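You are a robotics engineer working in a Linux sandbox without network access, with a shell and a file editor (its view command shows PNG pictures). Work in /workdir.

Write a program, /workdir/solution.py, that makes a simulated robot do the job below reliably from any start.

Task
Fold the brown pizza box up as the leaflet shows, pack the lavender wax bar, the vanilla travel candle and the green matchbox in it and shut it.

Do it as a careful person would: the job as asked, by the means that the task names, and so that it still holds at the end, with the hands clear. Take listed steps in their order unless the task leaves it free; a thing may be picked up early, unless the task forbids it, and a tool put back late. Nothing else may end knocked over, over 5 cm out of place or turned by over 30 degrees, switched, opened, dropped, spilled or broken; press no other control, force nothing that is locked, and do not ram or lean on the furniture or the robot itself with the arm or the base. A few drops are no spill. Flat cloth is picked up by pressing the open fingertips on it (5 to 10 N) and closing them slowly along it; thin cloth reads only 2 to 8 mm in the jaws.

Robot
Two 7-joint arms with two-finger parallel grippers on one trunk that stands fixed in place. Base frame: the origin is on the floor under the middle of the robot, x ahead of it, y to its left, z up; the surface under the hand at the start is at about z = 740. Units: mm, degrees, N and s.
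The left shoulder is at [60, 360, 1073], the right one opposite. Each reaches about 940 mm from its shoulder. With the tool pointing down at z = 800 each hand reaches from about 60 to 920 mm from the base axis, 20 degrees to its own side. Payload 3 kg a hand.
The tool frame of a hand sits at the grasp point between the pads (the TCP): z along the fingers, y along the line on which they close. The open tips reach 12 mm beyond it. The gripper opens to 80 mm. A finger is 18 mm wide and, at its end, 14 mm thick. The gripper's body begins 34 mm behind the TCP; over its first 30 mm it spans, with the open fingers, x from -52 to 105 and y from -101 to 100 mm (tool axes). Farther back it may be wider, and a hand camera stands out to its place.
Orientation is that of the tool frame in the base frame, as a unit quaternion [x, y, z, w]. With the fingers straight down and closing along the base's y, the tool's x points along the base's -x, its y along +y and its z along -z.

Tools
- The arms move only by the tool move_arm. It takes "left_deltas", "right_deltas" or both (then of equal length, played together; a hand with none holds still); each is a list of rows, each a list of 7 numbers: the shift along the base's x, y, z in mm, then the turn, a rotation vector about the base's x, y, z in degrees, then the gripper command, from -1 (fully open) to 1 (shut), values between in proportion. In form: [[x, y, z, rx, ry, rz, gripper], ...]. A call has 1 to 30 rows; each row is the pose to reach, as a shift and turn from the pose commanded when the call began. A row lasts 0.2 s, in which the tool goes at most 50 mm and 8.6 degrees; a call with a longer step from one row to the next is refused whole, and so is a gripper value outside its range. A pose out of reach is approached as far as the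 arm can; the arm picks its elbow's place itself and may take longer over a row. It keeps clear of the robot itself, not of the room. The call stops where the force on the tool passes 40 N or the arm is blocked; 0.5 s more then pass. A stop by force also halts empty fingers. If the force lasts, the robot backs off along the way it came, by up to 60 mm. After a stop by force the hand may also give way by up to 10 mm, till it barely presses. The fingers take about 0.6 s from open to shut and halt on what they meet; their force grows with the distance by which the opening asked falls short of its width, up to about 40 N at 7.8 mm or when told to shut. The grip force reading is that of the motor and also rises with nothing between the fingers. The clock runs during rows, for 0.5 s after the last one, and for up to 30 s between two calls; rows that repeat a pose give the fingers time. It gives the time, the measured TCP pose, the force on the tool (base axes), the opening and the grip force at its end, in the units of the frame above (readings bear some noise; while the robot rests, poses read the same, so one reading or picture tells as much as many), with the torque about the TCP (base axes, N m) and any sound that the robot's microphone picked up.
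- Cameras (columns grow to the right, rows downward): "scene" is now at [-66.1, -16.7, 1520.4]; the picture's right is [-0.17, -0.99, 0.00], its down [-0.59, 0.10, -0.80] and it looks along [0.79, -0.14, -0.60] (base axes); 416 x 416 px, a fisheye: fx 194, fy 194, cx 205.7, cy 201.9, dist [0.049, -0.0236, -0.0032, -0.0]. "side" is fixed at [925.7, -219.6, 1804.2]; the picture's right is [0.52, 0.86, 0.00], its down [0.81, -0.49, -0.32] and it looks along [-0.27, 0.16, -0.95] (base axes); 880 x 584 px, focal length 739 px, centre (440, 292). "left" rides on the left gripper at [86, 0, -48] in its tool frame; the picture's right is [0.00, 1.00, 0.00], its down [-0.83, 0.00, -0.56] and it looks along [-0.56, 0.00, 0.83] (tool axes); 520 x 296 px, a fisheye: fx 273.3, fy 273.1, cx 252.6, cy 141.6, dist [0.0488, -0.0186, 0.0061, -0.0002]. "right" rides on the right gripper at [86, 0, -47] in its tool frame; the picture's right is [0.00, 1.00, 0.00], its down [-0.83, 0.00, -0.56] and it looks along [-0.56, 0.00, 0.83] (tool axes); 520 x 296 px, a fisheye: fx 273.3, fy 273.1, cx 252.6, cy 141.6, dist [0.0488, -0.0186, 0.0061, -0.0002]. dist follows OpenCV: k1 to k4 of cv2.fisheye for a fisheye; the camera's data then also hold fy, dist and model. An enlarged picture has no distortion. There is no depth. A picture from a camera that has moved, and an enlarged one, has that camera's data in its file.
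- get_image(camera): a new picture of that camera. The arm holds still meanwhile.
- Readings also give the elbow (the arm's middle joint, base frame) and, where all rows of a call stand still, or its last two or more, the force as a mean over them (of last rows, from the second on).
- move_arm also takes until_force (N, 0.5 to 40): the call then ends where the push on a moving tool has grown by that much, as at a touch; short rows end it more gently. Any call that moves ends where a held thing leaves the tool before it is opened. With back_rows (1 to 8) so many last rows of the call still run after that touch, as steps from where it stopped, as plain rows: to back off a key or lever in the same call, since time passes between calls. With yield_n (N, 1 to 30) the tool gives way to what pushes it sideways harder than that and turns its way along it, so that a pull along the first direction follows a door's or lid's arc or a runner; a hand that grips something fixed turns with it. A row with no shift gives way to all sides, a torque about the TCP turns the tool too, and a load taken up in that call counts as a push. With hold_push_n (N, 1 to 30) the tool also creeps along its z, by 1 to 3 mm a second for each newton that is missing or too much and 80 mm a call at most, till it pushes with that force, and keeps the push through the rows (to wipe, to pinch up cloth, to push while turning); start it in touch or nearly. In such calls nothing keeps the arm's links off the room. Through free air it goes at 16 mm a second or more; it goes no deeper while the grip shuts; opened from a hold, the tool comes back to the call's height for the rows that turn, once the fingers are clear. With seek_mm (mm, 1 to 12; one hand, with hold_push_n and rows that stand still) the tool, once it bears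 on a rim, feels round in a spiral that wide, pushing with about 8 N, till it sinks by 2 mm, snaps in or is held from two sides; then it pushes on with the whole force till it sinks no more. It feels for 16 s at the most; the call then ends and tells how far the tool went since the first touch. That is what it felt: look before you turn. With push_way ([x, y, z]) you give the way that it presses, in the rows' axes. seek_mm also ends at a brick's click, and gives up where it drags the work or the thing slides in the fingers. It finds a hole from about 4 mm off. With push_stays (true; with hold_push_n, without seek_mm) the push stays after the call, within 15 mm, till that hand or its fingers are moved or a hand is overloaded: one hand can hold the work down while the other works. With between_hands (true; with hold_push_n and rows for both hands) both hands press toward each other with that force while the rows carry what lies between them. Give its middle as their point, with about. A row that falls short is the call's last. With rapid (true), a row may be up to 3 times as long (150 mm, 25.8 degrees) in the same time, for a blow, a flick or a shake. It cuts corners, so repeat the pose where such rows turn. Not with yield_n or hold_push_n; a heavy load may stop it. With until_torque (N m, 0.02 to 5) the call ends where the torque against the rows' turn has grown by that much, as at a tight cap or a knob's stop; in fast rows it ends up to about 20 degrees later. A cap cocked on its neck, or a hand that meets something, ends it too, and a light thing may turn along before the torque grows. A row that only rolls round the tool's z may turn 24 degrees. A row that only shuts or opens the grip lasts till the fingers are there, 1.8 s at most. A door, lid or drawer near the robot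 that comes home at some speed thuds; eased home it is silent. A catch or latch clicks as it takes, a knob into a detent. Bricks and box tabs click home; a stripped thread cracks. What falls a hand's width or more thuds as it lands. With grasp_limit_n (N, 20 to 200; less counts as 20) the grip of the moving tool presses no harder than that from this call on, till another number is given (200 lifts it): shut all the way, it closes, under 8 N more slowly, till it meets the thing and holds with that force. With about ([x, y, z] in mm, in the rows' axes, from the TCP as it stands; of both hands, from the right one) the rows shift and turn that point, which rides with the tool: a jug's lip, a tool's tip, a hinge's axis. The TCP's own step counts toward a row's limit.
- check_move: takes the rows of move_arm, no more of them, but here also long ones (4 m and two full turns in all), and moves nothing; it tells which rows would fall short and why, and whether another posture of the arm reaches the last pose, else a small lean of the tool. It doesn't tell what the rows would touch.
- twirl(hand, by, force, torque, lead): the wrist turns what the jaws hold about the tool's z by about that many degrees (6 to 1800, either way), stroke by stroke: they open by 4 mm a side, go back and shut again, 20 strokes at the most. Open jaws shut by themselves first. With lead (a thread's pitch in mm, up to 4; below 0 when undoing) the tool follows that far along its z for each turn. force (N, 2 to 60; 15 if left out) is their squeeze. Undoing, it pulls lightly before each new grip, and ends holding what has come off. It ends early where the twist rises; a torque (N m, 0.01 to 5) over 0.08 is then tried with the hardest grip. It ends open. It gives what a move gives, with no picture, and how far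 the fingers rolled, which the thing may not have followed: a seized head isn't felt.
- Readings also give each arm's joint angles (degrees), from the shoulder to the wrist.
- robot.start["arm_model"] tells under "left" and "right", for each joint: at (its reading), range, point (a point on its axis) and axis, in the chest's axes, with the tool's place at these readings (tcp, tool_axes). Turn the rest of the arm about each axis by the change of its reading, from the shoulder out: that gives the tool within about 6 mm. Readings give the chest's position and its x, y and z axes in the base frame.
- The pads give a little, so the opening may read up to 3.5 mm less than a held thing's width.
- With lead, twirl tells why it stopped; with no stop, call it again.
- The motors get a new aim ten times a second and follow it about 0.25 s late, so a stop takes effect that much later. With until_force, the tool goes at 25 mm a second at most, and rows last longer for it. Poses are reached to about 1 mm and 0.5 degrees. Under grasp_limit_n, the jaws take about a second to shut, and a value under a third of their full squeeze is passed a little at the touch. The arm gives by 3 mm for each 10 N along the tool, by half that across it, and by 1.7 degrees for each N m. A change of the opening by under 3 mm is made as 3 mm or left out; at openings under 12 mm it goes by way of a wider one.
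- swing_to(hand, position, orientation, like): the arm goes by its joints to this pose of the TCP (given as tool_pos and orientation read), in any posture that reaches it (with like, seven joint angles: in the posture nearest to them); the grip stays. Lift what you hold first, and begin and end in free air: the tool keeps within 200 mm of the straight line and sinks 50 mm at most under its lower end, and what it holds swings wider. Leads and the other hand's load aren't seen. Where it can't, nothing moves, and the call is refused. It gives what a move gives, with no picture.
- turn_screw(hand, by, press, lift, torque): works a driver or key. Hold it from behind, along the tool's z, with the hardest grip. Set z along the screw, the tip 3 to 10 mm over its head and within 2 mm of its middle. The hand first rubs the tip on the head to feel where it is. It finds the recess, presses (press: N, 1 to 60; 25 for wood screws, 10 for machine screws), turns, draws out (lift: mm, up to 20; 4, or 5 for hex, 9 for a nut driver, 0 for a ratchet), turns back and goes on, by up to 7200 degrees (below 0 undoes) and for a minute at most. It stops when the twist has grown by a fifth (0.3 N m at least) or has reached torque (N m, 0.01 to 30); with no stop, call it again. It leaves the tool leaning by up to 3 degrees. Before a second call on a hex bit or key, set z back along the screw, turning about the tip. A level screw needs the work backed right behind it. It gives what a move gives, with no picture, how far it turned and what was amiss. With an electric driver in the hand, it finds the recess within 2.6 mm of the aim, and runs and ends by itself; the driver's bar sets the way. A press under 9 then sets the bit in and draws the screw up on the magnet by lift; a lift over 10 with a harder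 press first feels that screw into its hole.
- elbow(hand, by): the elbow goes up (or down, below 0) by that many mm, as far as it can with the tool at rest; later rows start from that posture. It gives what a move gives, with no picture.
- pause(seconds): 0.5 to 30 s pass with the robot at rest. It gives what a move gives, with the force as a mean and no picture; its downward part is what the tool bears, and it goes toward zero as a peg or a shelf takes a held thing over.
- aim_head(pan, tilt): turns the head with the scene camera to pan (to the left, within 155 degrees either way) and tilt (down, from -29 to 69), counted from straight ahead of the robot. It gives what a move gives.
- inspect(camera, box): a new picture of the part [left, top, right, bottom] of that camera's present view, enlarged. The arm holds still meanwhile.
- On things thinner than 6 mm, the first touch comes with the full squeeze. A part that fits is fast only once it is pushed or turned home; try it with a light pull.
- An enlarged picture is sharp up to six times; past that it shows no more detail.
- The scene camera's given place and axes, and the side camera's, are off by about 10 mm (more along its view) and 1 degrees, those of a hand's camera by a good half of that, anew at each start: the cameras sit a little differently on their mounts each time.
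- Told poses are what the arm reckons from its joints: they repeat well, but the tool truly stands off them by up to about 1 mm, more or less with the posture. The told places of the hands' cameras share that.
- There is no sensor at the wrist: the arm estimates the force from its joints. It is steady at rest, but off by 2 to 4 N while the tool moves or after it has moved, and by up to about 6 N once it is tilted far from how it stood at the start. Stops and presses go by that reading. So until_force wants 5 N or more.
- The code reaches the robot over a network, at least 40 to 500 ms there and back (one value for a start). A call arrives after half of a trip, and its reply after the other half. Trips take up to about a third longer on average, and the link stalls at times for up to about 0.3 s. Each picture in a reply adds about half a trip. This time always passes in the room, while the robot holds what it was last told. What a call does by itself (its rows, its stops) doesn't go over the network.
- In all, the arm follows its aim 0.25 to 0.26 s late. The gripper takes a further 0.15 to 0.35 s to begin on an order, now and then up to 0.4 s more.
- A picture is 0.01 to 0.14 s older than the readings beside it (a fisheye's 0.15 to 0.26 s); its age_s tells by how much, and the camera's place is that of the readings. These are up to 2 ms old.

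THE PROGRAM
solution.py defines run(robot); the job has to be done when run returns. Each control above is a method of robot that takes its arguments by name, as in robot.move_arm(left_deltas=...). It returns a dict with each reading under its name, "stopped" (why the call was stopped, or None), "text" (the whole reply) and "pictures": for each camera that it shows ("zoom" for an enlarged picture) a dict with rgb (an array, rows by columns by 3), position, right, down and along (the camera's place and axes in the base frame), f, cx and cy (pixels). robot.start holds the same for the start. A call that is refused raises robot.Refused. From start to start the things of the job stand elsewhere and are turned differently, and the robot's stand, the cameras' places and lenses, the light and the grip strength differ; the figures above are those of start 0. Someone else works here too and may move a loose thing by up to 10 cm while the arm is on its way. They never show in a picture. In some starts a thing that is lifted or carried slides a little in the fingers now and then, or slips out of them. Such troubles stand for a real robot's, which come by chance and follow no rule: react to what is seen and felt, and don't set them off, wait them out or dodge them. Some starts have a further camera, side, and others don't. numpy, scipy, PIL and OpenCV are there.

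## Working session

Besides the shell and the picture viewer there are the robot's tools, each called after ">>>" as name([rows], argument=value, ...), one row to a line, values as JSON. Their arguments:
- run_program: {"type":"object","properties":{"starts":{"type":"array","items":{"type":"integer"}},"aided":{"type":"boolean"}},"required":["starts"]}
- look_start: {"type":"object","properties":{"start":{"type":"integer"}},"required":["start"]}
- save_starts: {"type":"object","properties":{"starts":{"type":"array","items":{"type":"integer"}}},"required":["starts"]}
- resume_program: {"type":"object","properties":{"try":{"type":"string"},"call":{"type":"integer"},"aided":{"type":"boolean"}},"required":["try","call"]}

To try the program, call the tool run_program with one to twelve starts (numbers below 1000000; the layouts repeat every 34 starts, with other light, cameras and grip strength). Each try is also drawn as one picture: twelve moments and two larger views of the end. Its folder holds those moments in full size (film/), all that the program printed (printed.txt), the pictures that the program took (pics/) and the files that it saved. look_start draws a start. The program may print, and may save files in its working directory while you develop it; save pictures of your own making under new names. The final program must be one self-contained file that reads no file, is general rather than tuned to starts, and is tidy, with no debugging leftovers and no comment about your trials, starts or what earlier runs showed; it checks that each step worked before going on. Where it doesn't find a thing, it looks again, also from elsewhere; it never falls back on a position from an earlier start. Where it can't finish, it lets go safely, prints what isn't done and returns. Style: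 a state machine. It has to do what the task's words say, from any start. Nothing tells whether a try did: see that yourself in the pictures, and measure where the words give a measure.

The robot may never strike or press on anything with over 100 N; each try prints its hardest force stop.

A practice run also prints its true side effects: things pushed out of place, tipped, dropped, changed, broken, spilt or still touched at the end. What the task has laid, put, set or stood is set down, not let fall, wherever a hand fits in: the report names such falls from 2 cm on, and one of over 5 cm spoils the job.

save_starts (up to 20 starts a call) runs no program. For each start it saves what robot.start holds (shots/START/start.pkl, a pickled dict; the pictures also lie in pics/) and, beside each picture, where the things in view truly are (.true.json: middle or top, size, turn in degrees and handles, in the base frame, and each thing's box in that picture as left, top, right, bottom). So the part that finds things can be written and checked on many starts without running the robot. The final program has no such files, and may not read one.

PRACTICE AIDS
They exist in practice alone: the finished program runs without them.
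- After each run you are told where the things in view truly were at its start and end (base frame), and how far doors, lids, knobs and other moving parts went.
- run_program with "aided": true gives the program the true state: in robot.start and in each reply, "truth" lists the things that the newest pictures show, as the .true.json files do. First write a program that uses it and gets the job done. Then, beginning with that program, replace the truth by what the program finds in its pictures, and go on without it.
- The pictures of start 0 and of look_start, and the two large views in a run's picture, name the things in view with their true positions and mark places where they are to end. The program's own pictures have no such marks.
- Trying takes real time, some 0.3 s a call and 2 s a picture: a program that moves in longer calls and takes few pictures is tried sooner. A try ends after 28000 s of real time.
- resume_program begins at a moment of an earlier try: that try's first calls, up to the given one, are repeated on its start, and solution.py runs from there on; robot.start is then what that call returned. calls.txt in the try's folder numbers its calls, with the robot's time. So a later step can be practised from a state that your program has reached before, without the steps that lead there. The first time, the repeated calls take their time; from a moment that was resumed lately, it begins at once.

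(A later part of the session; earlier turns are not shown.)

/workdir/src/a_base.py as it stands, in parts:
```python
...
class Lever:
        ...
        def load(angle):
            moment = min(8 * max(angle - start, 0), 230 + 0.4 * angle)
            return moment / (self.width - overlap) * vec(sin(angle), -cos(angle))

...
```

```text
truly, parts that move: brown pizza box right back ear turns from 90 (shut) to 0 (open) degrees: 0 at the start, -4.7 to 154.5 on the way, 89.4 at the end; brown pizza box back wall turns from 90 (shut) to 0 (open) degrees: -0 at the start, -0.4 to 90.5 on the way, 87.4 at the end; brown pizza box right lid wing turns from 90 (shut) to 0 (open) degrees: 0 at the start, 0 to 162.4 on the way, 95.8 at the end; brown pizza box right side turns from 90 (shut) to 0 (open) degrees: 0 at the start, 0 to 137.8 on the way, 89.2 at the end; brown pizza box lid turns from 90 (shut) to 0 (open) degrees: 0 at the start, -0.6 to 92.8 on the way, 92.8 at the end; brown pizza box inner wall turns from 90 (shut) to 0 (open) degrees: 0 at the start, 0 to 107.2 on the way, 89.6 at the end; brown pizza box left front ear turns from 90 (shut) to 0 (open) degrees: -0 at the start, -0 to 147.8 on the way, 89.6 at the end; brown pizza box left back ear turns from 90 (shut) to 0 (open) degrees: 0 at the start, 0 to 156.6 on the way, 89.4 at the end
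The box is folded, packed and shut.

start 275: the program ran to its end; ended at 926 s after 608 calls; force stops 0; side effects: none; picture: runs/083_start275/film.png
truly, at the start (base frame, mm): brown pizza box middle [606.0, -73.0, 741.0], turned -8.0 degrees; lavender wax bar middle [649.0, -343.0, 749.0], turned 108.0 degrees; brown pizza box inside top [607.0, -72.0, 743.0], turned -8.0 degrees; vanilla travel candle middle [523.0, -347.0, 751.0], turned 48.0 degrees; green matchbox middle [779.0, -101.0, 748.0], turned 96.0 degrees; brown pizza box left lid wing middle [541.0, 157.0, 741.0], turned to 0.0 degrees (shut 90.0, open 0.0); brown pizza box lid middle [635.0, 141.0, 741.0], turned to 0.0 degrees (shut 90.0, open 0.0); brown pizza box left back ear middle [516.0, 50.0, 741.0], turned to 0.0 degrees (shut 90.0, open 0.0); brown pizza box back wall middle [621.0, 36.0, 741.0], turned to -0.0 degrees (shut 90.0, open 0.0); brown pizza box lid flap middle [648.0, 241.0, 741.0], turned to 0.0 degrees (shut 90.0, open 0.0); brown pizza box right lid wing middle [730.0, 131.0, 741.0], turned to 0.0 degrees (shut 90.0, open 0.0); brown pizza box right back ear middle [726.0, 22.0, 741.0], turned to 0.0 degrees (shut 90.0, open 0.0); brown pizza box left side middle [502.0, -59.0, 741.0], turned to 0.0 degrees (shut 90.0, open 0.0); brown pizza box inner wall middle [585.0, -237.0, 741.0], turned to 0.0 degrees (shut 90.0, open 0.0); box leaflet middle [836.0, 293.0, 873.0], turned -76.0 degrees; brown pizza box right side middle [711.0, -87.0, 741.0], turned to 0.0 degrees (shut 90.0, open 0.0)
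truly, at the end (base frame, mm): brown pizza box middle [559.0, 49.0, 741.0], turned -4.0 degrees; lavender wax bar middle [591.0, 57.0, 752.0], turned 87.0 degrees; brown pizza box inside top [559.0, 51.0, 743.0], turned -4.0 degrees; vanilla travel candle middle [523.0, 30.0, 754.0], turned -46.0 degrees; green matchbox middle [528.0, 90.0, 751.0], turned 87.0 degrees; brown pizza box wall top middle [554.0, -34.0, 790.0], turned to 89.0 degrees (shut 90.0, open 0.0); brown pizza box front wall middle [554.0, -38.0, 766.0], turned to 89.4 degrees (shut 90.0, open 0.0); brown pizza box lid flap middle [554.0, -26.0, 770.0], turned to 87.0 degrees (shut 90.0, open 0.0); brown pizza box inner wall middle [554.0, -31.0, 766.0], turned to 90.2 degrees (shut 90.0, open 0.0); brown pizza box right front ear middle [606.0, -38.0, 766.0], turned to 89.6 degrees (shut 90.0, open 0.0); brown pizza box left front ear middle [501.0, -31.0, 766.0], turned to 89.6 degrees (shut 90.0, open 0.0); brown pizza box back wall middle [565.0, 136.0, 766.0], turned to 87.4 degrees (shut 90.0, open 0.0); brown pizza box lid middle [560.0, 56.0, 789.0], turned to 92.6 degrees (shut 90.0, open 0.0); brown pizza box left back ear middle [510.0, 136.0, 766.0], turned to 89.4 degrees (shut 90.0, open 0.0); brown pizza box right back ear middle [619.0, 129.0, 766.0], turned to 89.4 degrees (shut 90.0, open 0.0); brown pizza box right lid wing middle [635.0, 48.0, 771.0], turned to 95.9 degrees (shut 90.0, open 0.0)
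truly, parts that move: brown pizza box left lid wing turns from 90 (shut) to 0 (open) degrees: 0 at the start, 0 to 160 on the way, 94.5 at the end; brown pizza box lid turns from 90 (shut) to 0 (open) degrees: 0 at the start, -0.6 to 92.6 on the way, 92.6 at the end; brown pizza box left back ear turns from 90 (shut) to 0 (open) degrees: 0 at the start, 0 to 154.9 on the way, 89.4 at the end; brown pizza box back wall turns from 90 (shut) to 0 (open) degrees: -0 at the start, -0.4 to 90.3 on the way, 87.4 at the end; brown pizza box lid flap turns from 90 (shut) to 0 (open) degrees: 0 at the start, -0.1 to 106.4 on the way, 87 at the end; brown pizza box right lid wing turns from 90 (shut) to 0 (open) degrees: 0 at the start, 0 to 163.1 on the way, 95.9 at the end; brown pizza box right back ear turns from 90 (shut) to 0 (open) degrees: 0 at the start, -5.6 to 154.9 on the way, 89.4 at the end; brown pizza box left side turns from 90 (shut) to 0 (open) degrees: 0 at the start, -0.1 to 126.4 on the way, 89.1 at the end
The box is folded, packed and shut.

start 212: the program ran to its end; ended at 1108 s after 650 calls; force stops 0; side effects: none; picture: runs/083_start212/film.png
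truly, at the start (base frame, mm): brown pizza box middle [598.0, 53.0, 741.0], turned 15.0 degrees; lavender wax bar middle [723.0, -325.0, 749.0], turned -113.0 degrees; brown pizza box inside top [598.0, 54.0, 743.0], turned 15.0 degrees; vanilla travel candle middle [631.0, -417.0, 751.0], turned 172.0 degrees; green matchbox middle [598.0, -315.0, 748.0], turned 36.0 degrees; brown pizza box left side middle [497.0, 24.0, 741.0], turned to 0.0 degrees (shut 90.0, open 0.0); brown pizza box left back ear middle [467.0, 131.0, 741.0], turned to 0.0 degrees (shut 90.0, open 0.0); brown pizza box left front ear middle [527.0, -84.0, 741.0], turned to -0.0 degrees (shut 90.0, open 0.0); brown pizza box back wall middle [569.0, 159.0, 741.0], turned to -0.0 degrees (shut 90.0, open 0.0); brown pizza box left lid wing middle [448.0, 239.0, 741.0], turned to 0.0 degrees (shut 90.0, open 0.0); brown pizza box front wall middle [628.0, -54.0, 741.0], turned to -0.0 degrees (shut 90.0, open 0.0); brown pizza box wall top middle [635.0, -81.0, 741.0], turned to -0.0 degrees (shut 90.0, open 0.0); brown pizza box lid middle [541.0, 261.0, 741.0], turned to -0.0 degrees (shut 90.0, open 0.0); brown pizza box inner wall middle [642.0, -107.0, 741.0], turned to 0.0 degrees (shut 90.0, open 0.0); brown pizza box right side middle [700.0, 81.0, 741.0], turned to 0.0 degrees (shut 90.0, open 0.0); brown pizza box right back ear middle [671.0, 187.0, 741.0], turned to 0.0 degrees (shut 90.0, open 0.0)
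truly, at the end (base frame, mm): brown pizza box middle [567.0, 48.0, 741.0], turned -3.0 degrees; lavender wax bar middle [599.0, 58.0, 752.0], turned -93.0 degrees; brown pizza box inside top [567.0, 49.0, 743.0], turned -3.0 degrees; vanilla travel candle middle [533.0, 27.0, 754.0], turned 79.0 degrees; green matchbox middle [537.0, 89.0, 751.0], turned 87.0 degrees; brown pizza box wall top middle [563.0, -36.0, 790.0], turned to 89.3 degrees (shut 90.0, open 0.0); brown pizza box lid flap middle [563.0, -27.0, 771.0], turned to 87.4 degrees (shut 90.0, open 0.0); brown pizza box front wall middle [563.0, -39.0, 766.0], turned to 89.4 degrees (shut 90.0, open 0.0); brown pizza box inner wall middle [563.0, -32.0, 766.0], turned to 89.8 degrees (shut 90.0, open 0.0); brown pizza box right front ear middle [616.0, -38.0, 766.0], turned to 89.6 degrees (shut 90.0, open 0.0); brown pizza box left front ear middle [510.0, -33.0, 766.0], turned to 89.6 degrees (shut 90.0, open 0.0); brown pizza box back wall middle [572.0, 135.0, 766.0], turned to 87.3 degrees (shut 90.0, open 0.0); brown pizza box lid middle [568.0, 55.0, 790.0], turned to 92.2 degrees (shut 90.0, open 0.0); brown pizza box left back ear middle [517.0, 134.0, 766.0], turned to 89.4 degrees (shut 90.0, open 0.0); brown pizza box right back ear middle [627.0, 128.0, 766.0], turned to 89.4 degrees (shut 90.0, open 0.0); brown pizza box right lid wing middle [643.0, 48.0, 772.0], turned to 95.1 degrees (shut 90.0, open 0.0)
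truly, parts that move: brown pizza box left side turns from 90 (shut) to 0 (open) degrees: 0 at the start, 0 to 128.3 on the way, 89.2 at the end; brown pizza box left back ear turns from 90 (shut) to 0 (open) degrees: 0 at the start, 0 to 155 on the way, 89.4 at the end; brown pizza box left front ear turns from 90 (shut) to 0 (open) degrees: -0 at the start, -0 to 148.1 on the way, 89.6 at the end; brown pizza box back wall turns from 90 (shut) to 0 (open) degrees: -0 at the start, -0.5 to 90.4 on the way, 87.3 at the end; brown pizza box left lid wing turns from 90 (shut) to 0 (open) degrees: 0 at the start, 0 to 160.5 on the way, 95 at the end; brown pizza box front wall turns from 90 (shut) to 0 (open) degrees: -0 at the start, -0.3 to 90.5 on the way, 89.4 at the end; brown pizza box wall top turns from 90 (shut) to 0 (open) degrees: -0 at the start, -0.2 to 98.1 on the way, 89.3 at the end; brown pizza box lid turns from 90 (shut) to 0 (open) degrees: -0 at the start, -0.5 to 92.2 on the way, 92.2 at the end
packing the goods: the lavender wax bar is not in the fingers
packing the goods: stopped in row 4 (right hand): the held thing left the tool
The box is folded, packed and shut.

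start 213: the program ran to its end; ended at 937 s after 607 calls; force stops 0; side effects: none; picture: runs/083_start213/film.png
truly, at the start (base frame, mm): brown pizza box middle [616.0, -14.0, 741.0], turned 10.0 degrees; lavender wax bar middle [582.0, -268.0, 749.0], turned 97.0 degrees; brown pizza box inside top [616.0, -13.0, 743.0], turned 10.0 degrees; vanilla travel candle middle [569.0, -402.0, 751.0], turned 156.0 degrees; green matchbox middle [798.0, -258.0, 748.0], turned -70.0 degrees; brown pizza box back wall middle [598.0, 95.0, 741.0], turned to -0.0 degrees (shut 90.0, open 0.0); brown pizza box left back ear middle [494.0, 77.0, 741.0], turned to 0.0 degrees (shut 90.0, open 0.0); brown pizza box left side middle [512.0, -32.0, 741.0], turned to -0.0 degrees (shut 90.0, open 0.0); brown pizza box right back ear middle [702.0, 112.0, 741.0], turned to 0.0 degrees (shut 90.0, open 0.0); brown pizza box right side middle [720.0, 3.0, 741.0], turned to 0.0 degrees (shut 90.0, open 0.0); brown pizza box lid middle [580.0, 199.0, 741.0], turned to 0.0 degrees (shut 90.0, open 0.0); brown pizza box front wall middle [635.0, -124.0, 741.0], turned to -0.0 degrees (shut 90.0, open 0.0); brown pizza box left lid wing middle [485.0, 186.0, 741.0], turned to 0.0 degrees (shut 90.0, open 0.0); brown pizza box left front ear middle [531.0, -143.0, 741.0], turned to -0.0 degrees (shut 90.0, open 0.0); brown pizza box wall top middle [639.0, -151.0, 741.0], turned to -0.0 degrees (shut 90.0, open 0.0); brown pizza box right lid wing middle [674.0, 218.0, 741.0], turned to 0.0 degrees (shut 90.0, open 0.0)
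truly, at the end (base frame, mm): brown pizza box middle [613.0, 49.0, 741.0], turned -2.0 degrees; lavender wax bar middle [644.0, 59.0, 752.0], turned 88.0 degrees; brown pizza box inside top [613.0, 51.0, 743.0], turned -2.0 degrees; vanilla travel candle middle [578.0, 28.0, 754.0], turned 64.0 degrees; green matchbox middle [582.0, 89.0, 751.0], turned -92.0 degrees; brown pizza box wall top middle [609.0, -34.0, 790.0], turned to 89.2 degrees (shut 90.0, open 0.0); brown pizza box front wall middle [609.0, -38.0, 766.0], turned to 89.4 degrees (shut 90.0, open 0.0); brown pizza box lid flap middle [610.0, -26.0, 770.0], turned to 87.0 degrees (shut 90.0, open 0.0); brown pizza box inner wall middle [609.0, -30.0, 766.0], turned to 89.9 degrees (shut 90.0, open 0.0); brown pizza box right front ear middle [662.0, -36.0, 766.0], turned to 89.6 degrees (shut 90.0, open 0.0); brown pizza box left front ear middle [557.0, -32.0, 766.0], turned to 89.6 degrees (shut 90.0, open 0.0); brown pizza box back wall middle [616.0, 137.0, 766.0], turned to 87.4 degrees (shut 90.0, open 0.0); brown pizza box lid middle [613.0, 56.0, 789.0], turned to 92.6 degrees (shut 90.0, open 0.0); brown pizza box left back ear middle [561.0, 135.0, 766.0], turned to 89.4 degrees (shut 90.0, open 0.0); brown pizza box right back ear middle [671.0, 130.0, 766.0], turned to 89.4 degrees (shut 90.0, open 0.0); brown pizza box right lid wing middle [688.0, 50.0, 771.0], turned to 96.6 degrees (shut 90.0, open 0.0)
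truly, parts that move: brown pizza box back wall turns from 90 (shut) to 0 (open) degrees: -0 at the start, -0.4 to 90.4 on the way, 87.4 at the end; brown pizza box left back ear turns from 90 (shut) to 0 (open) degrees: 0 at the start, 0 to 154.7 on the way, 89.4 at the end; brown pizza box left side turns from 90 (shut) to 0 (open) degrees: -0 at the start, -0.1 to 127.2 on the way, 89.2 at the end; brown pizza box right back ear turns from 90 (shut) to 0 (open) degrees: 0 at the start, -4.1 to 154.4 on the way, 89.4 at the end; brown pizza box right side turns from 90 (shut) to 0 (open) degrees: 0 at the start, 0 to 137.3 on the way, 89.2 at the end; brown pizza box lid turns from 90 (shut) to 0 (open) degrees: 0 at the start, -0.5 to 92.6 on the way, 92.6 at the end; brown pizza box front wall turns from 90 (shut) to 0 (open) degrees: -0 at the start, -0.1 to 90.5 on the way, 89.4 at the end; brown pizza box left lid wing turns from 90 (shut) to 0 (open) degrees: 0 at the start, 0 to 159.9 on the way, 94.5 at the end
The box is folded, packed and shut.

start 214: the program ran to its end; ended at 932 s after 609 calls; force stops 0; side effects: none; picture: runs/083_start214/film.png
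truly, at the start (base frame, mm): brown pizza box middle [652.0, 23.0, 741.0], turned -7.0 degrees; lavender wax bar middle [579.0, -298.0, 749.0], turned -151.0 degrees; brown pizza box inside top [652.0, 25.0, 743.0], turned -7.0 degrees; vanilla travel candle middle [700.0, -249.0, 751.0], turned 16.0 degrees; green matchbox middle [824.0, -316.0, 748.0], turned 111.0 degrees; brown pizza box left back ear middle [560.0, 145.0, 741.0], turned to 0.0 degrees (shut 90.0, open 0.0); brown pizza box back wall middle [665.0, 133.0, 741.0], turned to -0.0 degrees (shut 90.0, open 0.0); brown pizza box left lid wing middle [583.0, 252.0, 741.0], turned to 0.0 degrees (shut 90.0, open 0.0); brown pizza box left side middle [547.0, 35.0, 741.0], turned to 0.0 degrees (shut 90.0, open 0.0); brown pizza box lid middle [677.0, 238.0, 741.0], turned to 0.0 degrees (shut 90.0, open 0.0); brown pizza box right back ear middle [770.0, 120.0, 741.0], turned to 0.0 degrees (shut 90.0, open 0.0); brown pizza box right lid wing middle [773.0, 230.0, 741.0], turned to 0.0 degrees (shut 90.0, open 0.0); brown pizza box lid flap middle [689.0, 338.0, 741.0], turned to 0.0 degrees (shut 90.0, open 0.0); brown pizza box right side middle [757.0, 11.0, 741.0], turned to 0.0 degrees (shut 90.0, open 0.0); brown pizza box left front ear middle [534.0, -77.0, 741.0], turned to -0.0 degrees (shut 90.0, open 0.0); brown pizza box front wall middle [639.0, -87.0, 741.0], turned to -0.0 degrees (shut 90.0, open 0.0)
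truly, at the end (base frame, mm): brown pizza box middle [616.0, 49.0, 741.0], turned -3.0 degrees; lavender wax bar middle [646.0, 60.0, 752.0], turned -92.0 degrees; vanilla travel candle middle [580.0, 28.0, 754.0], turned -76.0 degrees; green matchbox middle [585.0, 89.0, 751.0], turned 88.0 degrees; brown pizza box wall top middle [611.0, -34.0, 790.0], turned to 89.3 degrees (shut 90.0, open 0.0); brown pizza box front wall middle [611.0, -38.0, 766.0], turned to 89.4 degrees (shut 90.0, open 0.0); brown pizza box lid flap middle [612.0, -26.0, 770.0], turned to 86.9 degrees (shut 90.0, open 0.0); brown pizza box inner wall middle [612.0, -30.0, 766.0], turned to 89.8 degrees (shut 90.0, open 0.0); brown pizza box right front ear middle [664.0, -37.0, 766.0], turned to 89.6 degrees (shut 90.0, open 0.0); brown pizza box left front ear middle [559.0, -31.0, 766.0], turned to 89.6 degrees (shut 90.0, open 0.0); brown pizza box back wall middle [620.0, 137.0, 766.0], turned to 87.4 degrees (shut 90.0, open 0.0); brown pizza box lid middle [616.0, 56.0, 789.0], turned to 92.7 degrees (shut 90.0, open 0.0); brown pizza box left back ear middle [565.0, 135.0, 766.0], turned to 89.4 degrees (shut 90.0, open 0.0); brown pizza box right back ear middle [675.0, 130.0, 766.0], turned to 89.4 degrees (shut 90.0, open 0.0); brown pizza box right lid wing middle [691.0, 49.0, 771.0], turned to 96.2 degrees (shut 90.0, open 0.0); brown pizza box right side middle [697.0, 45.0, 766.0], turned to 89.2 degrees (shut 90.0, open 0.0)
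truly, parts that move: brown pizza box left back ear turns from 90 (shut) to 0 (open) degrees: 0 at the start, 0 to 155.4 on the way, 89.4 at the end; brown pizza box back wall turns from 90 (shut) to 0 (open) degrees: -0 at the start, -0.3 to 90.5 on the way, 87.4 at the end; brown pizza box left lid wing turns from 90 (shut) to 0 (open) degrees: 0 at the start, 0 to 160.1 on the way, 94.6 at the end; brown pizza box left side turns from 90 (shut) to 0 (open) degrees: 0 at the start, -0.1 to 128.8 on the way, 89.2 at the end; brown pizza box lid turns from 90 (shut) to 0 (open) degrees: 0 at the start, -0.8 to 92.7 on the way, 92.7 at the end; brown pizza box right back ear turns from 90 (shut) to 0 (open) degrees: 0 at the start, -4.5 to 155.1 on the way, 89.4 at the end; brown pizza box right lid wing turns from 90 (shut) to 0 (open) degrees: 0 at the start, 0 to 163.3 on the way, 96.2 at the end; brown pizza box lid flap turns from 90 (shut) to 0 (open) degrees: 0 at the start, -0.1 to 108.1 on the way, 86.9 at the end
The box is folded, packed and shut.

start 215: the program ran to its end; ended at 1038 s after 610 calls; force stops 0; side effects: none; picture: runs/083_start215/film.png
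truly, at the start (base frame, mm): brown pizza box middle [669.0, 3.0, 741.0], turned 27.0 degrees; lavender wax bar middle [744.0, -364.0, 749.0], turned -7.0 degrees; brown pizza box inside top [668.0, 5.0, 743.0], turned 27.0 degrees; vanilla travel candle middle [610.0, -255.0, 751.0], turned 92.0 degrees; green matchbox middle [591.0, -419.0, 748.0], turned 114.0 degrees; brown pizza box left back ear middle [525.0, 54.0, 741.0], turned to 0.0 degrees (shut 90.0, open 0.0); brown pizza box left lid wing middle [485.0, 156.0, 741.0], turned to 0.0 degrees (shut 90.0, open 0.0); brown pizza box back wall middle [619.0, 102.0, 741.0], turned to -0.0 degrees (shut 90.0, open 0.0); brown pizza box left side middle [575.0, -44.0, 741.0], turned to 0.0 degrees (shut 90.0, open 0.0); brown pizza box lid middle [572.0, 196.0, 741.0], turned to -0.0 degrees (shut 90.0, open 0.0); brown pizza box lid flap middle [526.0, 286.0, 741.0], turned to 0.0 degrees (shut 90.0, open 0.0); brown pizza box right back ear middle [714.0, 149.0, 741.0], turned to 0.0 degrees (shut 90.0, open 0.0); brown pizza box right lid wing middle [656.0, 242.0, 741.0], turned to 0.0 degrees (shut 90.0, open 0.0); brown pizza box left front ear middle [626.0, -145.0, 741.0], turned to -0.0 degrees (shut 90.0, open 0.0); brown pizza box right side middle [764.0, 51.0, 741.0], turned to 0.0 degrees (shut 90.0, open 0.0); brown pizza box front wall middle [719.0, -96.0, 741.0], turned to -0.0 degrees (shut 90.0, open 0.0)
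truly, at the end (base frame, mm): brown pizza box middle [616.0, 46.0, 741.0], turned -2.0 degrees; lavender wax bar middle [648.0, 58.0, 752.0], turned -92.0 degrees; brown pizza box inside top [616.0, 48.0, 743.0], turned -2.0 degrees; vanilla travel candle middle [583.0, 25.0, 754.0], turned 0.0 degrees; green matchbox middle [585.0, 87.0, 751.0], turned 88.0 degrees; brown pizza box wall top middle [613.0, -37.0, 790.0], turned to 89.3 degrees (shut 90.0, open 0.0); brown pizza box front wall middle [612.0, -41.0, 766.0], turned to 89.4 degrees (shut 90.0, open 0.0); brown pizza box lid flap middle [613.0, -29.0, 770.0], turned to 87.1 degrees (shut 90.0, open 0.0); brown pizza box inner wall middle [613.0, -33.0, 766.0], turned to 89.9 degrees (shut 90.0, open 0.0); brown pizza box right front ear middle [665.0, -39.0, 766.0], turned to 89.6 degrees (shut 90.0, open 0.0); brown pizza box left front ear middle [560.0, -35.0, 766.0], turned to 89.6 degrees (shut 90.0, open 0.0); brown pizza box back wall middle [620.0, 134.0, 766.0], turned to 87.4 degrees (shut 90.0, open 0.0); brown pizza box lid middle [616.0, 53.0, 790.0], turned to 92.5 degrees (shut 90.0, open 0.0); brown pizza box left back ear middle [565.0, 132.0, 766.0], turned to 89.4 degrees (shut 90.0, open 0.0); brown pizza box right back ear middle [675.0, 127.0, 766.0], turned to 89.4 degrees (shut 90.0, open 0.0); brown pizza box right lid wing middle [691.0, 47.0, 771.0], turned to 95.9 degrees (shut 90.0, open 0.0)
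truly, parts that move: brown pizza box left back ear turns from 90 (shut) to 0 (open) degrees: 0 at the start, 0 to 156 on the way, 89.4 at the end; brown pizza box left lid wing turns from 90 (shut) to 0 (open) degrees: 0 at the start, 0 to 160.2 on the way, 94.8 at the end; brown pizza box back wall turns from 90 (shut) to 0 (open) degrees: -0 at the start, -0.1 to 89.5 on the way, 87.4 at the end; brown pizza box left side turns from 90 (shut) to 0 (open) degrees: 0 at the start, -0.1 to 127.4 on the way, 89.3 at the end; brown pizza box lid turns from 90 (shut) to 0 (open) degrees: -0 at the start, -0.6 to 92.5 on the way, 92.5 at the end; brown pizza box lid flap turns from 90 (shut) to 0 (open) degrees: 0 at the start, -0.1 to 109.3 on the way, 87.1 at the end; brown pizza box right back ear turns from 90 (shut) to 0 (open) degrees: 0 at the start, -5.1 to 154.8 on the way, 89.4 at the end; brown pizza box right lid wing turns from 90 (shut) to 0 (open) degrees: 0 at the start, 0 to 162.3 on the way, 95.9 at the end
The box is folded, packed and shut.

start 216: the program ran to its end; ended at 1222 s after 651 calls; force stops 0; side effects: none; picture: runs/083_start216/film.png
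truly, at the start (base frame, mm): brown pizza box middle [644.0, -31.0, 741.0], turned 23.0 degrees; lavender wax bar middle [560.0, -413.0, 749.0], turned -19.0 degrees; brown pizza box inside top [644.0, -29.0, 743.0], turned 23.0 degrees; vanilla travel candle middle [581.0, -273.0, 751.0], turned -167.0 degrees; green matchbox middle [698.0, -415.0, 748.0], turned 88.0 degrees; brown pizza box right back ear middle [699.0, 112.0, 741.0], turned to 0.0 degrees (shut 90.0, open 0.0); brown pizza box right lid wing middle [648.0, 209.0, 741.0], turned to 0.0 degrees (shut 90.0, open 0.0); brown pizza box back wall middle [602.0, 71.0, 741.0], turned to -0.0 degrees (shut 90.0, open 0.0); brown pizza box lid middle [561.0, 169.0, 741.0], turned to 0.0 degrees (shut 90.0, open 0.0); brown pizza box right side middle [742.0, 10.0, 741.0], turned to 0.0 degrees (shut 90.0, open 0.0); box leaflet middle [854.0, 340.0, 873.0], turned -85.0 degrees; brown pizza box left back ear middle [505.0, 30.0, 741.0], turned to 0.0 degrees (shut 90.0, open 0.0); brown pizza box lid flap middle [522.0, 262.0, 741.0], turned to 0.0 degrees (shut 90.0, open 0.0); brown pizza box left lid wing middle [471.0, 135.0, 741.0], turned to 0.0 degrees (shut 90.0, open 0.0); brown pizza box left side middle [547.0, -72.0, 741.0], turned to 0.0 degrees (shut 90.0, open 0.0); brown pizza box right front ear middle [785.0, -94.0, 741.0], turned to -0.0 degrees (shut 90.0, open 0.0)
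truly, at the end (base frame, mm): brown pizza box middle [566.0, 48.0, 741.0], turned -3.0 degrees; lavender wax bar middle [597.0, 59.0, 752.0], turned -93.0 degrees; brown pizza box inside top [566.0, 50.0, 743.0], turned -3.0 degrees; vanilla travel candle middle [533.0, 28.0, 754.0], turned 100.0 degrees; green matchbox middle [536.0, 89.0, 751.0], turned 87.0 degrees; brown pizza box wall top middle [561.0, -35.0, 790.0], turned to 89.3 degrees (shut 90.0, open 0.0); brown pizza box front wall middle [561.0, -38.0, 766.0], turned to 89.4 degrees (shut 90.0, open 0.0); brown pizza box lid flap middle [561.0, -27.0, 770.0], turned to 87.0 degrees (shut 90.0, open 0.0); brown pizza box inner wall middle [561.0, -31.0, 766.0], turned to 89.8 degrees (shut 90.0, open 0.0); brown pizza box right front ear middle [613.0, -38.0, 766.0], turned to 89.6 degrees (shut 90.0, open 0.0); brown pizza box left front ear middle [508.0, -32.0, 766.0], turned to 89.6 degrees (shut 90.0, open 0.0); brown pizza box back wall middle [571.0, 136.0, 766.0], turned to 87.4 degrees (shut 90.0, open 0.0); brown pizza box lid middle [566.0, 55.0, 789.0], turned to 92.6 degrees (shut 90.0, open 0.0); brown pizza box left back ear middle [516.0, 135.0, 766.0], turned to 89.4 degrees (shut 90.0, open 0.0); brown pizza box right side middle [647.0, 43.0, 766.0], turned to 89.2 degrees (shut 90.0, open 0.0); brown pizza box left lid wing middle [491.0, 57.0, 771.0], turned to 94.5 degrees (shut 90.0, open 0.0)
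truly, parts that move: brown pizza box right back ear turns from 90 (shut) to 0 (open) degrees: 0 at the start, -4.6 to 159.1 on the way, 89.4 at the end; brown pizza box right lid wing turns from 90 (shut) to 0 (open) degrees: 0 at the start, 0 to 162.4 on the way, 96 at the end; brown pizza box back wall turns from 90 (shut) to 0 (open) degrees: -0 at the start, -0.2 to 90.5 on the way, 87.4 at the end; brown pizza box lid turns from 90 (shut) to 0 (open) degrees: 0 at the start, -0.6 to 92.6 on the way, 92.6 at the end; brown pizza box right side turns from 90 (shut) to 0 (open) degrees: 0 at the start, 0 to 137.7 on the way, 89.2 at the end; brown pizza box left back ear turns from 90 (shut) to 0 (open) degrees: 0 at the start, 0 to 152.6 on the way, 89.4 at the end; brown pizza box lid flap turns from 90 (shut) to 0 (open) degrees: 0 at the start, -0.1 to 108.6 on the way, 87 at the end; brown pizza box left lid wing turns from 90 (shut) to 0 (open) degrees: 0 at the start, 0 to 160 on the way, 94.5 at the end
folding the ears in: out of reach
folding the lid's flap up: out of reach
The box is folded, packed and shut.

start 217: the program ran to its end; ended at 1067 s after 606 calls; force stops 0; side effects: none; picture: runs/083_start217/film.png
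truly, at the start (base frame, mm): brown pizza box middle [696.0, -19.0, 741.0], turned 19.0 degrees; lavender wax bar middle [806.0, -329.0, 749.0], turned -148.0 degrees; brown pizza box inside top [695.0, -18.0, 743.0], turned 19.0 degrees; vanilla travel candle middle [696.0, -282.0, 751.0], turned 169.0 degrees; green matchbox middle [617.0, -387.0, 748.0], turned 29.0 degrees; brown pizza box back wall middle [659.0, 85.0, 741.0], turned to -0.0 degrees (shut 90.0, open 0.0); brown pizza box lid middle [624.0, 185.0, 741.0], turned to -0.0 degrees (shut 90.0, open 0.0); brown pizza box left back ear middle [560.0, 50.0, 741.0], turned to 0.0 degrees (shut 90.0, open 0.0); brown pizza box left lid wing middle [533.0, 156.0, 741.0], turned to 0.0 degrees (shut 90.0, open 0.0); brown pizza box right back ear middle [759.0, 119.0, 741.0], turned to 0.0 degrees (shut 90.0, open 0.0); brown pizza box right lid wing middle [714.0, 219.0, 741.0], turned to 0.0 degrees (shut 90.0, open 0.0); brown pizza box lid flap middle [591.0, 280.0, 741.0], turned to 0.0 degrees (shut 90.0, open 0.0); brown pizza box left side middle [596.0, -54.0, 741.0], turned to 0.0 degrees (shut 90.0, open 0.0); brown pizza box right side middle [795.0, 15.0, 741.0], turned to 0.0 degrees (shut 90.0, open 0.0); brown pizza box front wall middle [732.0, -124.0, 741.0], turned to -0.0 degrees (shut 90.0, open 0.0); brown pizza box left front ear middle [633.0, -160.0, 741.0], turned to -0.0 degrees (shut 90.0, open 0.0)
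truly, at the end (base frame, mm): brown pizza box middle [662.0, 49.0, 741.0], turned -3.0 degrees; lavender wax bar middle [694.0, 58.0, 752.0], turned -93.0 degrees; brown pizza box inside top [662.0, 51.0, 743.0], turned -3.0 degrees; vanilla travel candle middle [629.0, 28.0, 754.0], turned 76.0 degrees; green matchbox middle [632.0, 89.0, 751.0], turned 87.0 degrees; brown pizza box wall top middle [657.0, -34.0, 790.0], turned to 89.4 degrees (shut 90.0, open 0.0); brown pizza box front wall middle [657.0, -38.0, 766.0], turned to 89.4 degrees (shut 90.0, open 0.0); brown pizza box lid flap middle [658.0, -26.0, 770.0], turned to 87.0 degrees (shut 90.0, open 0.0); brown pizza box inner wall middle [658.0, -31.0, 766.0], turned to 89.7 degrees (shut 90.0, open 0.0); brown pizza box right front ear middle [710.0, -38.0, 766.0], turned to 89.6 degrees (shut 90.0, open 0.0); brown pizza box left front ear middle [605.0, -31.0, 766.0], turned to 89.6 degrees (shut 90.0, open 0.0); brown pizza box back wall middle [668.0, 136.0, 766.0], turned to 87.4 degrees (shut 90.0, open 0.0); brown pizza box lid middle [663.0, 56.0, 790.0], turned to 92.6 degrees (shut 90.0, open 0.0); brown pizza box left back ear middle [613.0, 136.0, 766.0], turned to 89.4 degrees (shut 90.0, open 0.0); brown pizza box right back ear middle [722.0, 129.0, 766.0], turned to 89.4 degrees (shut 90.0, open 0.0); brown pizza box right lid wing middle [737.0, 48.0, 771.0], turned to 97.4 degrees (shut 90.0, open 0.0)
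truly, parts that move: brown pizza box back wall turns from 90 (shut) to 0 (open) degrees: -0 at the start, -0.2 to 90.3 on the way, 87.4 at the end; brown pizza box lid turns from 90 (shut) to 0 (open) degrees: -0 at the start, -0.6 to 92.6 on the way, 92.6 at the end; brown pizza box left back ear turns from 90 (shut) to 0 (open) degrees: 0 at the start, 0 to 154.6 on the way, 89.4 at the end; brown pizza box left lid wing turns from 90 (shut) to 0 (open) degrees: 0 at the start, -0.1 to 159.7 on the way, 94.5 at the end; brown pizza box right back ear turns from 90 (shut) to 0 (open) degrees: 0 at the start, -4.5 to 155.1 on the way, 89.4 at the end; brown pizza box right lid wing turns from 90 (shut) to 0 (open) degrees: 0 at the start, 0 to 165 on the way, 97.4 at the end; brown pizza box lid flap turns from 90 (shut) to 0 (open) degrees: 0 at the start, 0 to 107.8 on the way, 87 at the end; brown pizza box left side turns from 90 (shut) to 0 (open) degrees: 0 at the start, -0.3 to 128.3 on the way, 89.2 at the end
The box is folded, packed and shut.

start 218: the program ran to its end; ended at 1121 s after 606 calls; force stops 0; side effects: none; picture: runs/083_start218/film.png
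truly, at the start (base frame, mm): brown pizza box middle [626.0, 77.0, 741.0], turned -4.0 degrees; lavender wax bar middle [763.0, -246.0, 749.0], turned 107.0 degrees; brown pizza box inside top [626.0, 79.0, 743.0], turned -4.0 degrees; vanilla travel candle middle [553.0, -214.0, 751.0], turned -6.0 degrees; green matchbox middle [684.0, -372.0, 748.0], turned 16.0 degrees; brown pizza box left side middle [520.0, 85.0, 741.0], turned to 0.0 degrees (shut 90.0, open 0.0); brown pizza box left back ear middle [528.0, 195.0, 741.0], turned to 0.0 degrees (shut 90.0, open 0.0); brown pizza box inner wall middle [614.0, -87.0, 741.0], turned to 0.0 degrees (shut 90.0, open 0.0); brown pizza box back wall middle [634.0, 188.0, 741.0], turned to -0.0 degrees (shut 90.0, open 0.0); brown pizza box wall top middle [616.0, -61.0, 741.0], turned to -0.0 degrees (shut 90.0, open 0.0); brown pizza box left front ear middle [512.0, -27.0, 741.0], turned to -0.0 degrees (shut 90.0, open 0.0); brown pizza box front wall middle [618.0, -33.0, 741.0], turned to -0.0 degrees (shut 90.0, open 0.0); brown pizza box right side middle [731.0, 70.0, 741.0], turned to 0.0 degrees (shut 90.0, open 0.0); brown pizza box right back ear middle [739.0, 180.0, 741.0], turned to 0.0 degrees (shut 90.0, open 0.0); brown pizza box left lid wing middle [546.0, 303.0, 741.0], turned to 0.0 degrees (shut 90.0, open 0.0); brown pizza box lid middle [641.0, 293.0, 741.0], turned to 0.0 degrees (shut 90.0, open 0.0)
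truly, at the end (base frame, mm): brown pizza box middle [560.0, 49.0, 741.0], turned -3.0 degrees; lavender wax bar middle [591.0, 59.0, 752.0], turned 87.0 degrees; brown pizza box inside top [560.0, 51.0, 743.0], turned -3.0 degrees; vanilla travel candle middle [524.0, 30.0, 754.0], turned -99.0 degrees; green matchbox middle [528.0, 90.0, 751.0], turned 87.0 degrees; brown pizza box wall top middle [555.0, -34.0, 790.0], turned to 89.5 degrees (shut 90.0, open 0.0); brown pizza box lid flap middle [556.0, -26.0, 771.0], turned to 87.4 degrees (shut 90.0, open 0.0); brown pizza box front wall middle [555.0, -37.0, 766.0], turned to 89.4 degrees (shut 90.0, open 0.0); brown pizza box inner wall middle [555.0, -30.0, 766.0], turned to 89.7 degrees (shut 90.0, open 0.0); brown pizza box right front ear middle [608.0, -37.0, 766.0], turned to 89.6 degrees (shut 90.0, open 0.0); brown pizza box left front ear middle [503.0, -31.0, 766.0], turned to 89.6 degrees (shut 90.0, open 0.0); brown pizza box back wall middle [564.0, 137.0, 766.0], turned to 87.3 degrees (shut 90.0, open 0.0); brown pizza box lid middle [560.0, 56.0, 790.0], turned to 92.1 degrees (shut 90.0, open 0.0); brown pizza box left back ear middle [509.0, 136.0, 766.0], turned to 89.4 degrees (shut 90.0, open 0.0); brown pizza box right back ear middle [619.0, 130.0, 766.0], turned to 89.4 degrees (shut 90.0, open 0.0); brown pizza box right lid wing middle [635.0, 49.0, 772.0], turned to 96.2 degrees (shut 90.0, open 0.0)
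truly, parts that move: brown pizza box left side turns from 90 (shut) to 0 (open) degrees: 0 at the start, -0.3 to 126.7 on the way, 89.2 at the end; brown pizza box left back ear turns from 90 (shut) to 0 (open) degrees: 0 at the start, 0 to 155.5 on the way, 89.4 at the end; brown pizza box inner wall turns from 90 (shut) to 0 (open) degrees: 0 at the start, 0 to 108.2 on the way, 89.7 at the end; brown pizza box back wall turns from 90 (shut) to 0 (open) degrees: -0 at the start, -0.3 to 90.3 on the way, 87.3 at the end; brown pizza box wall top turns from 90 (shut) to 0 (open) degrees: -0 at the start, -0.2 to 98.4 on the way, 89.5 at the end; brown pizza box left front ear turns from 90 (shut) to 0 (open) degrees: -0 at the start, -0 to 149.4 on the way, 89.6 at the end; brown pizza box front wall turns from 90 (shut) to 0 (open) degrees: -0 at the start, -0.1 to 90.5 on the way, 89.4 at the end; brown pizza box right side turns from 90 (shut) to 0 (open) degrees: 0 at the start, 0 to 137.8 on the way, 89.2 at the end
The box is folded, packed and shut.

start 219: the program ran to its end; ended at 968 s after 610 calls; force stops 0; side effects: none; picture: runs/083_start219/film.png
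truly, at the start (base frame, mm): brown pizza box middle [592.0, -96.0, 741.0], turned 27.0 degrees; lavender wax bar middle [768.0, -377.0, 749.0], turned 80.0 degrees; brown pizza box inside top [591.0, -95.0, 743.0], turned 27.0 degrees; vanilla travel candle middle [580.0, -390.0, 751.0], turned 166.0 degrees; green matchbox middle [769.0, -204.0, 748.0], turned -60.0 degrees; brown pizza box left front ear middle [549.0, -245.0, 741.0], turned to -0.0 degrees (shut 90.0, open 0.0); brown pizza box left back ear middle [447.0, -47.0, 741.0], turned to 0.0 degrees (shut 90.0, open 0.0); brown pizza box back wall middle [541.0, 2.0, 741.0], turned to -0.0 degrees (shut 90.0, open 0.0); brown pizza box left lid wing middle [406.0, 55.0, 741.0], turned to 0.0 degrees (shut 90.0, open 0.0); brown pizza box lid middle [492.0, 96.0, 741.0], turned to -0.0 degrees (shut 90.0, open 0.0); brown pizza box left side middle [498.0, -145.0, 741.0], turned to 0.0 degrees (shut 90.0, open 0.0); brown pizza box right back ear middle [635.0, 50.0, 741.0], turned to 0.0 degrees (shut 90.0, open 0.0); brown pizza box right lid wing middle [576.0, 143.0, 741.0], turned to 0.0 degrees (shut 90.0, open 0.0); brown pizza box inner wall middle [667.0, -243.0, 741.0], turned to 0.0 degrees (shut 90.0, open 0.0); brown pizza box lid flap middle [446.0, 186.0, 741.0], turned to 0.0 degrees (shut 90.0, open 0.0); brown pizza box wall top middle [655.0, -219.0, 741.0], turned to -0.0 degrees (shut 90.0, open 0.0)
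truly, at the end (base frame, mm): brown pizza box middle [557.0, 52.0, 741.0], turned -3.0 degrees; lavender wax bar middle [588.0, 62.0, 752.0], turned 87.0 degrees; vanilla travel candle middle [522.0, 31.0, 754.0], turned 74.0 degrees; green matchbox middle [525.0, 92.0, 751.0], turned -93.0 degrees; brown pizza box wall top middle [552.0, -31.0, 790.0], turned to 89.4 degrees (shut 90.0, open 0.0); brown pizza box front wall middle [552.0, -35.0, 766.0], turned to 89.4 degrees (shut 90.0, open 0.0); brown pizza box lid flap middle [553.0, -23.0, 770.0], turned to 87.1 degrees (shut 90.0, open 0.0); brown pizza box inner wall middle [553.0, -28.0, 766.0], turned to 89.8 degrees (shut 90.0, open 0.0); brown pizza box right front ear middle [605.0, -34.0, 766.0], turned to 89.6 degrees (shut 90.0, open 0.0); brown pizza box left front ear middle [500.0, -28.0, 766.0], turned to 89.6 degrees (shut 90.0, open 0.0); brown pizza box back wall middle [562.0, 139.0, 766.0], turned to 87.4 degrees (shut 90.0, open 0.0); brown pizza box lid middle [558.0, 59.0, 790.0], turned to 92.5 degrees (shut 90.0, open 0.0); brown pizza box left back ear middle [507.0, 138.0, 766.0], turned to 89.4 degrees (shut 90.0, open 0.0); brown pizza box right side middle [639.0, 47.0, 766.0], turned to 89.2 degrees (shut 90.0, open 0.0); brown pizza box left lid wing middle [482.0, 60.0, 771.0], turned to 94.0 degrees (shut 90.0, open 0.0); brown pizza box left side middle [475.0, 57.0, 766.0], turned to 89.2 degrees (shut 90.0, open 0.0)
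truly, parts that move: brown pizza box left front ear turns from 90 (shut) to 0 (open) degrees: -0 at the start, -0 to 149.9 on the way, 89.6 at the end; brown pizza box left back ear turns from 90 (shut) to 0 (open) degrees: 0 at the start, 0 to 154.2 on the way, 89.4 at the end; brown pizza box back wall turns from 90 (shut) to 0 (open) degrees: -0 at the start, -0.3 to 90.4 on the way, 87.4 at the end; brown pizza box left lid wing turns from 90 (shut) to 0 (open) degrees: 0 at the start, 0 to 159.4 on the way, 94 at the end; brown pizza box lid turns from 90 (shut) to 0 (open) degrees: -0 at the start, -0.5 to 92.5 on the way, 92.5 at the end; brown pizza box left side turns from 90 (shut) to 0 (open) degrees: 0 at the start, -0.1 to 128.4 on the way, 89.2 at the end; brown pizza box right back ear turns from 90 (shut) to 0 (open) degrees: 0 at the start, -4.7 to 155.3 on the way, 89.4 at the end; brown pizza box right lid wing turns from 90 (shut) to 0 (open) degrees: 0 at the start, 0 to 163.1 on the way, 96.1 at the end
The box is folded, packed and shut.
```

```bash
cd /workdir; grep STOP runs/083_start216/trace.txt | cut -c1-300; python3 - <<'EOF'
import pickle, numpy as np
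L=pickle.load(open('runs/083_start216/log.pkl','rb'))
for i,r in enumerate(L):
    if 'text' in r:
        print(r['n'], r['text'][:700].replace('\n',' | '))
        for q in L[i-6:i+3]:
            if 'left_elbow' in q: print(q['n'],q['call'],[x for x in q['stack'] if x[0] not in ('call','play','go','move','run','step','run0')][-1], q['left_tool_pos'],q['left_elbow'],q['right_tool_pos'],q['right_elbow'], np.round(q['left_joint angles']).astype(int).tolist(), np.round(q['right_joint angles']).astype(int).tolist())
EOF
```

```text
  STOP 206 [('ears', 1219), ('fold_ear', 1240)] left hand out of reach, approached as far as the arm can: row 16 (row 16: the arm would meet the other arm; short by 8.0 mm and 0.0 degrees)
  STOP 445 [('flap', 1311), ('raise_panel', 1159), ('feel_table', 387)] left hand out of reach, approached as far as the arm can: row 4 (row 4: the arm would meet the other arm; short by 26.0 mm and 0.0 degrees)
206 time_s: 382.4 | left_tool_pos: [588.0, 198.8, 781.4] | left_orientation: [0.695, 0.714, -0.061, 0.061] | left_contact_force: [0.1, 1.9, -1.6] | left_wrist_torque: [-0.17, 0.5, 0.03] | left_opening: 0.0 | left_grasp_force: 26.0 | left_joint angles: [-142.1, -32.5, 160.2, 124.1, 44.8, 28.5, -107.6] | left_elbow: [263.0, 238.0, 1297.8] | left hand out of reach, approached as far as the arm can: row 16 (row 16: the arm would meet the other arm; short by 8.0 mm and 0.0 degrees) | right_tool_pos: [627.2, 80.5, 778.5] | right_orientation: [0.703, -0.696, -0.136, -0.048] | right_contact_force: [0.7, -2.2, 0.3] | right_wrist_torque: [0.09, -0.06, 0.39] | right_opening: 2.7 | right_grasp_force: 33.6 | right_joint angles: [6.8, 59.7,
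202 move_arm ('_', 1618) [635.2, 305.2, 881.2] [242.0, 260.1, 1325.1] [539.6, -58.3, 1020.5] [177.2, -327.2, 1375.9] [-136, -28, 138, 120, 41, 46, -113] [-15, 9, 48, 118, -8, 56, -52]
203 move_arm ('_', 1618) [635.2, 305.6, 881.8] [242.0, 260.1, 1325.1] [627.6, 80.6, 778.6] [359.0, -276.1, 1174.0] [-136, -28, 138, 120, 41, 46, -113] [7, 60, 35, 85, -20, 42, -49]
204 move_arm ('_', 1618) [635.3, 305.7, 881.7] [242.0, 260.1, 1325.1] [627.4, 80.5, 778.4] [359.0, -276.1, 1174.0] [-136, -28, 138, 120, 41, 46, -113] [7, 60, 35, 85, -20, 42, -49]
205 move_arm ('_', 1618) [652.0, 257.3, 781.5] [281.9, 197.0, 1248.1] [627.4, 80.5, 778.4] [359.0, -276.1, 1174.0] [-133, -46, 140, 111, 59, 45, -120] [7, 60, 35, 85, -20, 42, -49]
206 move_arm ('_', 1618) [588.0, 198.8, 781.4] [263.0, 238.0, 1297.8] [627.2, 80.5, 778.5] [358.9, -275.9, 1175.2] [-142, -32, 160, 124, 45, 28, -108] [7, 60, 35, 85, -20, 42, -49]
207 move_arm ('clear_hands', 1061) [588.2, 198.8, 781.7] [263.0, 238.0, 1297.8] [627.1, 80.5, 778.5] [358.9, -275.9, 1175.2] [-142, -32, 160, 124, 45, 28, -108] [7, 60, 35, 85, -20, 42, -49]
208 move_arm ('clear_hands', 1065) [588.4, 204.9, 969.7] [165.0, 285.9, 1373.1] [632.5, 70.2, 969.6] [319.1, -304.2, 1264.0] [-115, -11, 128, 126, 25, 47, -92] [0, 43, 44, 86, -14, 58, -49]
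445 time_s: 830.3 | left_tool_pos: [542.8, 339.0, 787.7] | left_orientation: [-0.002, 0.991, 0.0, 0.132] | left_contact_force: [0.5, 1.0, -2.4] | left_wrist_torque: [-0.07, 0.11, -0.05] | left_opening: 0.0 | left_grasp_force: 26.5 | left_joint angles: [-149.7, -26.6, 163.8, 138.9, 73.7, 2.9, -56.5] | left_elbow: [254.9, 272.8, 1319.9] | left hand out of reach, approached as far as the arm can: row 4 (row 4: the arm would meet the other arm; short by 26.0 mm and 0.0 degrees) | right_tool_pos: [537.7, 180.6, 756.2] | right_orientation: [0.705, -0.701, -0.074, -0.077] | right_contact_force: [1.3, 0.5, 18.5] | right_wrist_torque: [0.15, -0.14, 0.3] | right_opening: 0.0 | right_grasp_force: 23.6 | right_joint angles: [16.7, 61.8, 3
439 elbow ('spread_right_elbow', 308) [533.8, 395.0, 861.3] [192.1, 339.9, 1371.2] [537.1, 180.1, 883.2] [321.0, -248.9, 1234.0] [-159, -10, 160, 150, 29, 6, -27] [11, 49, 44, 92, -33, 45, -26]
440 move_arm ('_', 1618) [533.7, 395.1, 861.5] [192.1, 339.9, 1371.2] [537.1, 180.2, 759.0] [342.9, -225.0, 1165.1] [-159, -10, 160, 150, 29, 6, -27] [16, 62, 37, 87, -39, 36, -24]
441 move_arm ('_', 1618) [533.4, 395.0, 861.7] [192.1, 339.9, 1371.2] [537.8, 180.7, 756.3] [343.0, -223.9, 1162.8] [-159, -10, 160, 150, 29, 6, -27] [17, 62, 36, 87, -39, 36, -24]
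442 move_arm ('__init__', 330) [533.3, 395.0, 861.7] [192.1, 339.9, 1371.2] [537.8, 180.6, 756.2] [343.0, -223.9, 1162.8] [-159, -10, 160, 150, 29, 6, -27] [17, 62, 36, 87, -39, 35, -24]
443 move_arm ('__init__', 330) [533.3, 395.0, 861.7] [192.1, 339.9, 1371.2] [537.8, 180.6, 756.1] [343.0, -223.9, 1162.8] [-159, -10, 160, 150, 29, 6, -27] [17, 62, 36, 87, -39, 35, -24]
444 move_arm ('_', 1618) [533.3, 394.9, 851.9] [201.0, 337.8, 1366.8] [537.8, 180.6, 756.2] [343.0, -224.2, 1164.2] [-162, -12, 163, 150, 33, 5, -30] [17, 62, 36, 87, -39, 35, -24]
445 move_arm ('_', 1618) [542.8, 339.0, 787.7] [254.9, 272.8, 1319.9] [537.7, 180.6, 756.2] [343.0, -224.2, 1164.2] [-150, -27, 164, 139, 74, 3, -56] [17, 62, 36, 87, -39, 35, -24]
446 move_arm ('clear_hands', 1065) [531.8, 339.2, 969.5] [86.9, 252.1, 1380.0] [535.3, 170.0, 960.1] [302.2, -267.2, 1271.9] [-61, -21, 68, 149, 37, 28, -23] [7, 42, 49, 93, -28, 51, -28]
447 elbow ('raise_elbow', 302) [531.9, 339.0, 969.3] [90.1, 320.0, 1395.9] [535.5, 169.8, 959.9] [302.2, -267.2, 1271.9] [-33, -11, 38, 151, 14, 23, -7] [7, 42, 49, 93, -28, 51, -28]
```

```bash
cd /workdir; cat > dev2/t10.py <<'EOF'
import pickle, sys, glob, numpy as np
for d in sorted(sum([glob.glob(f'runs/{int(a):03d}_start*') for a in sys.argv[1:]],[])):
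    try: L=pickle.load(open(d+'/log.pkl','rb'))
    except Exception: continue
    out=[]
    for h in ('left','right'):
        s=''
        for i,r in enumerate(L):
            if r['call']=='inspect' and any(x[0]=='find_box' for x in r['stack']):
                q=[x for x in L[:i] if h+'_joint angles' in x][-1][h+'_joint angles']
                s+= 'F' if abs(q[0])>100 else 'o' if abs(q[0])>60 else '.'
        out.append(s.ljust(36))
    ev=[(r['state'][:5],'near' if 'other arm' in r['text'] else 'F40' if 'limit at' in r['text'] else 'x') for r in L if 'text' in r and 'left the tool' not in r['text']]
    print(d[5:].ljust(13),*out,ev)
EOF
python3 dev2/t10.py 78 81 83
```

```text
078_start35   ................                     ................                     [('LOCK_', 'F40'), ('LOCK_', 'F40'), ('LOCK_', 'F40')]
078_start37   ..........................           ..........................           []
078_start38   .........................            .........................            []
078_start48   ..........................           ..........................           []
078_start53   ...........................          ...........................          [('LOCK_', 'F40'), ('FLAP', 'F40'), ('FLAP', 'F40')]
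078_start54   ..........................           ..........................           [('RAISE', 'F40'), ('PACK', 'x'), ('PACK', 'x')]
078_start59   .............................        .............................        [('PACK', 'F40')]
078_start61   ............................         ............................         [('PACK', 'F40')]
078_start65   ...........................          ...........................          [('PACK', 'x')]
078_start66   ...........................          ...........................          []
078_start67   ..........................           ..........................           []
078_start74   ...........................          ...........................          []
081_start102  ...........................          ...........................          [('FLAP', 'F40')]
081_start62   ............................         ............................         [('FLAP', 'F40')]
081_start64   ..........................           ..........................           []
081_start69   ..........................           ..........................           []
081_start70   .............................        .............................        []
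081_start73   ..........................           ..........................           []
081_start75   ..........................           ..........................           []
081_start77   ..........................           ..........................           [('FLAP', 'F40')]
081_start80   ..........................           ..........................           []
081_start84   ..........................           ..........................           []
081_start91   ............................         ............................         [('FLAP', 'F40')]
081_start97   ...........................          ...........................          []
083_start206  ..........................           ..........................           []
083_start207  ..........................           ..........................           []
083_start212  .oFo.........................        .............................        []
083_start213  ..........................           ..........................           []
083_start214  ..........................           ..........................           []
083_start215  ..........................           ..........................           []
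083_start216  ...oFFFFFFFFFFFFFFFF..........       ..............................       [('EARS', 'near'), ('FLAP', 'near')]
083_start217  ..........................           ..........................           []
083_start218  ..........................           ..........................           []
083_start219  ..........................           ..........................           []
083_start241  ..........................           ..........................           []
083_start275  ..........................           ..........................           []
```

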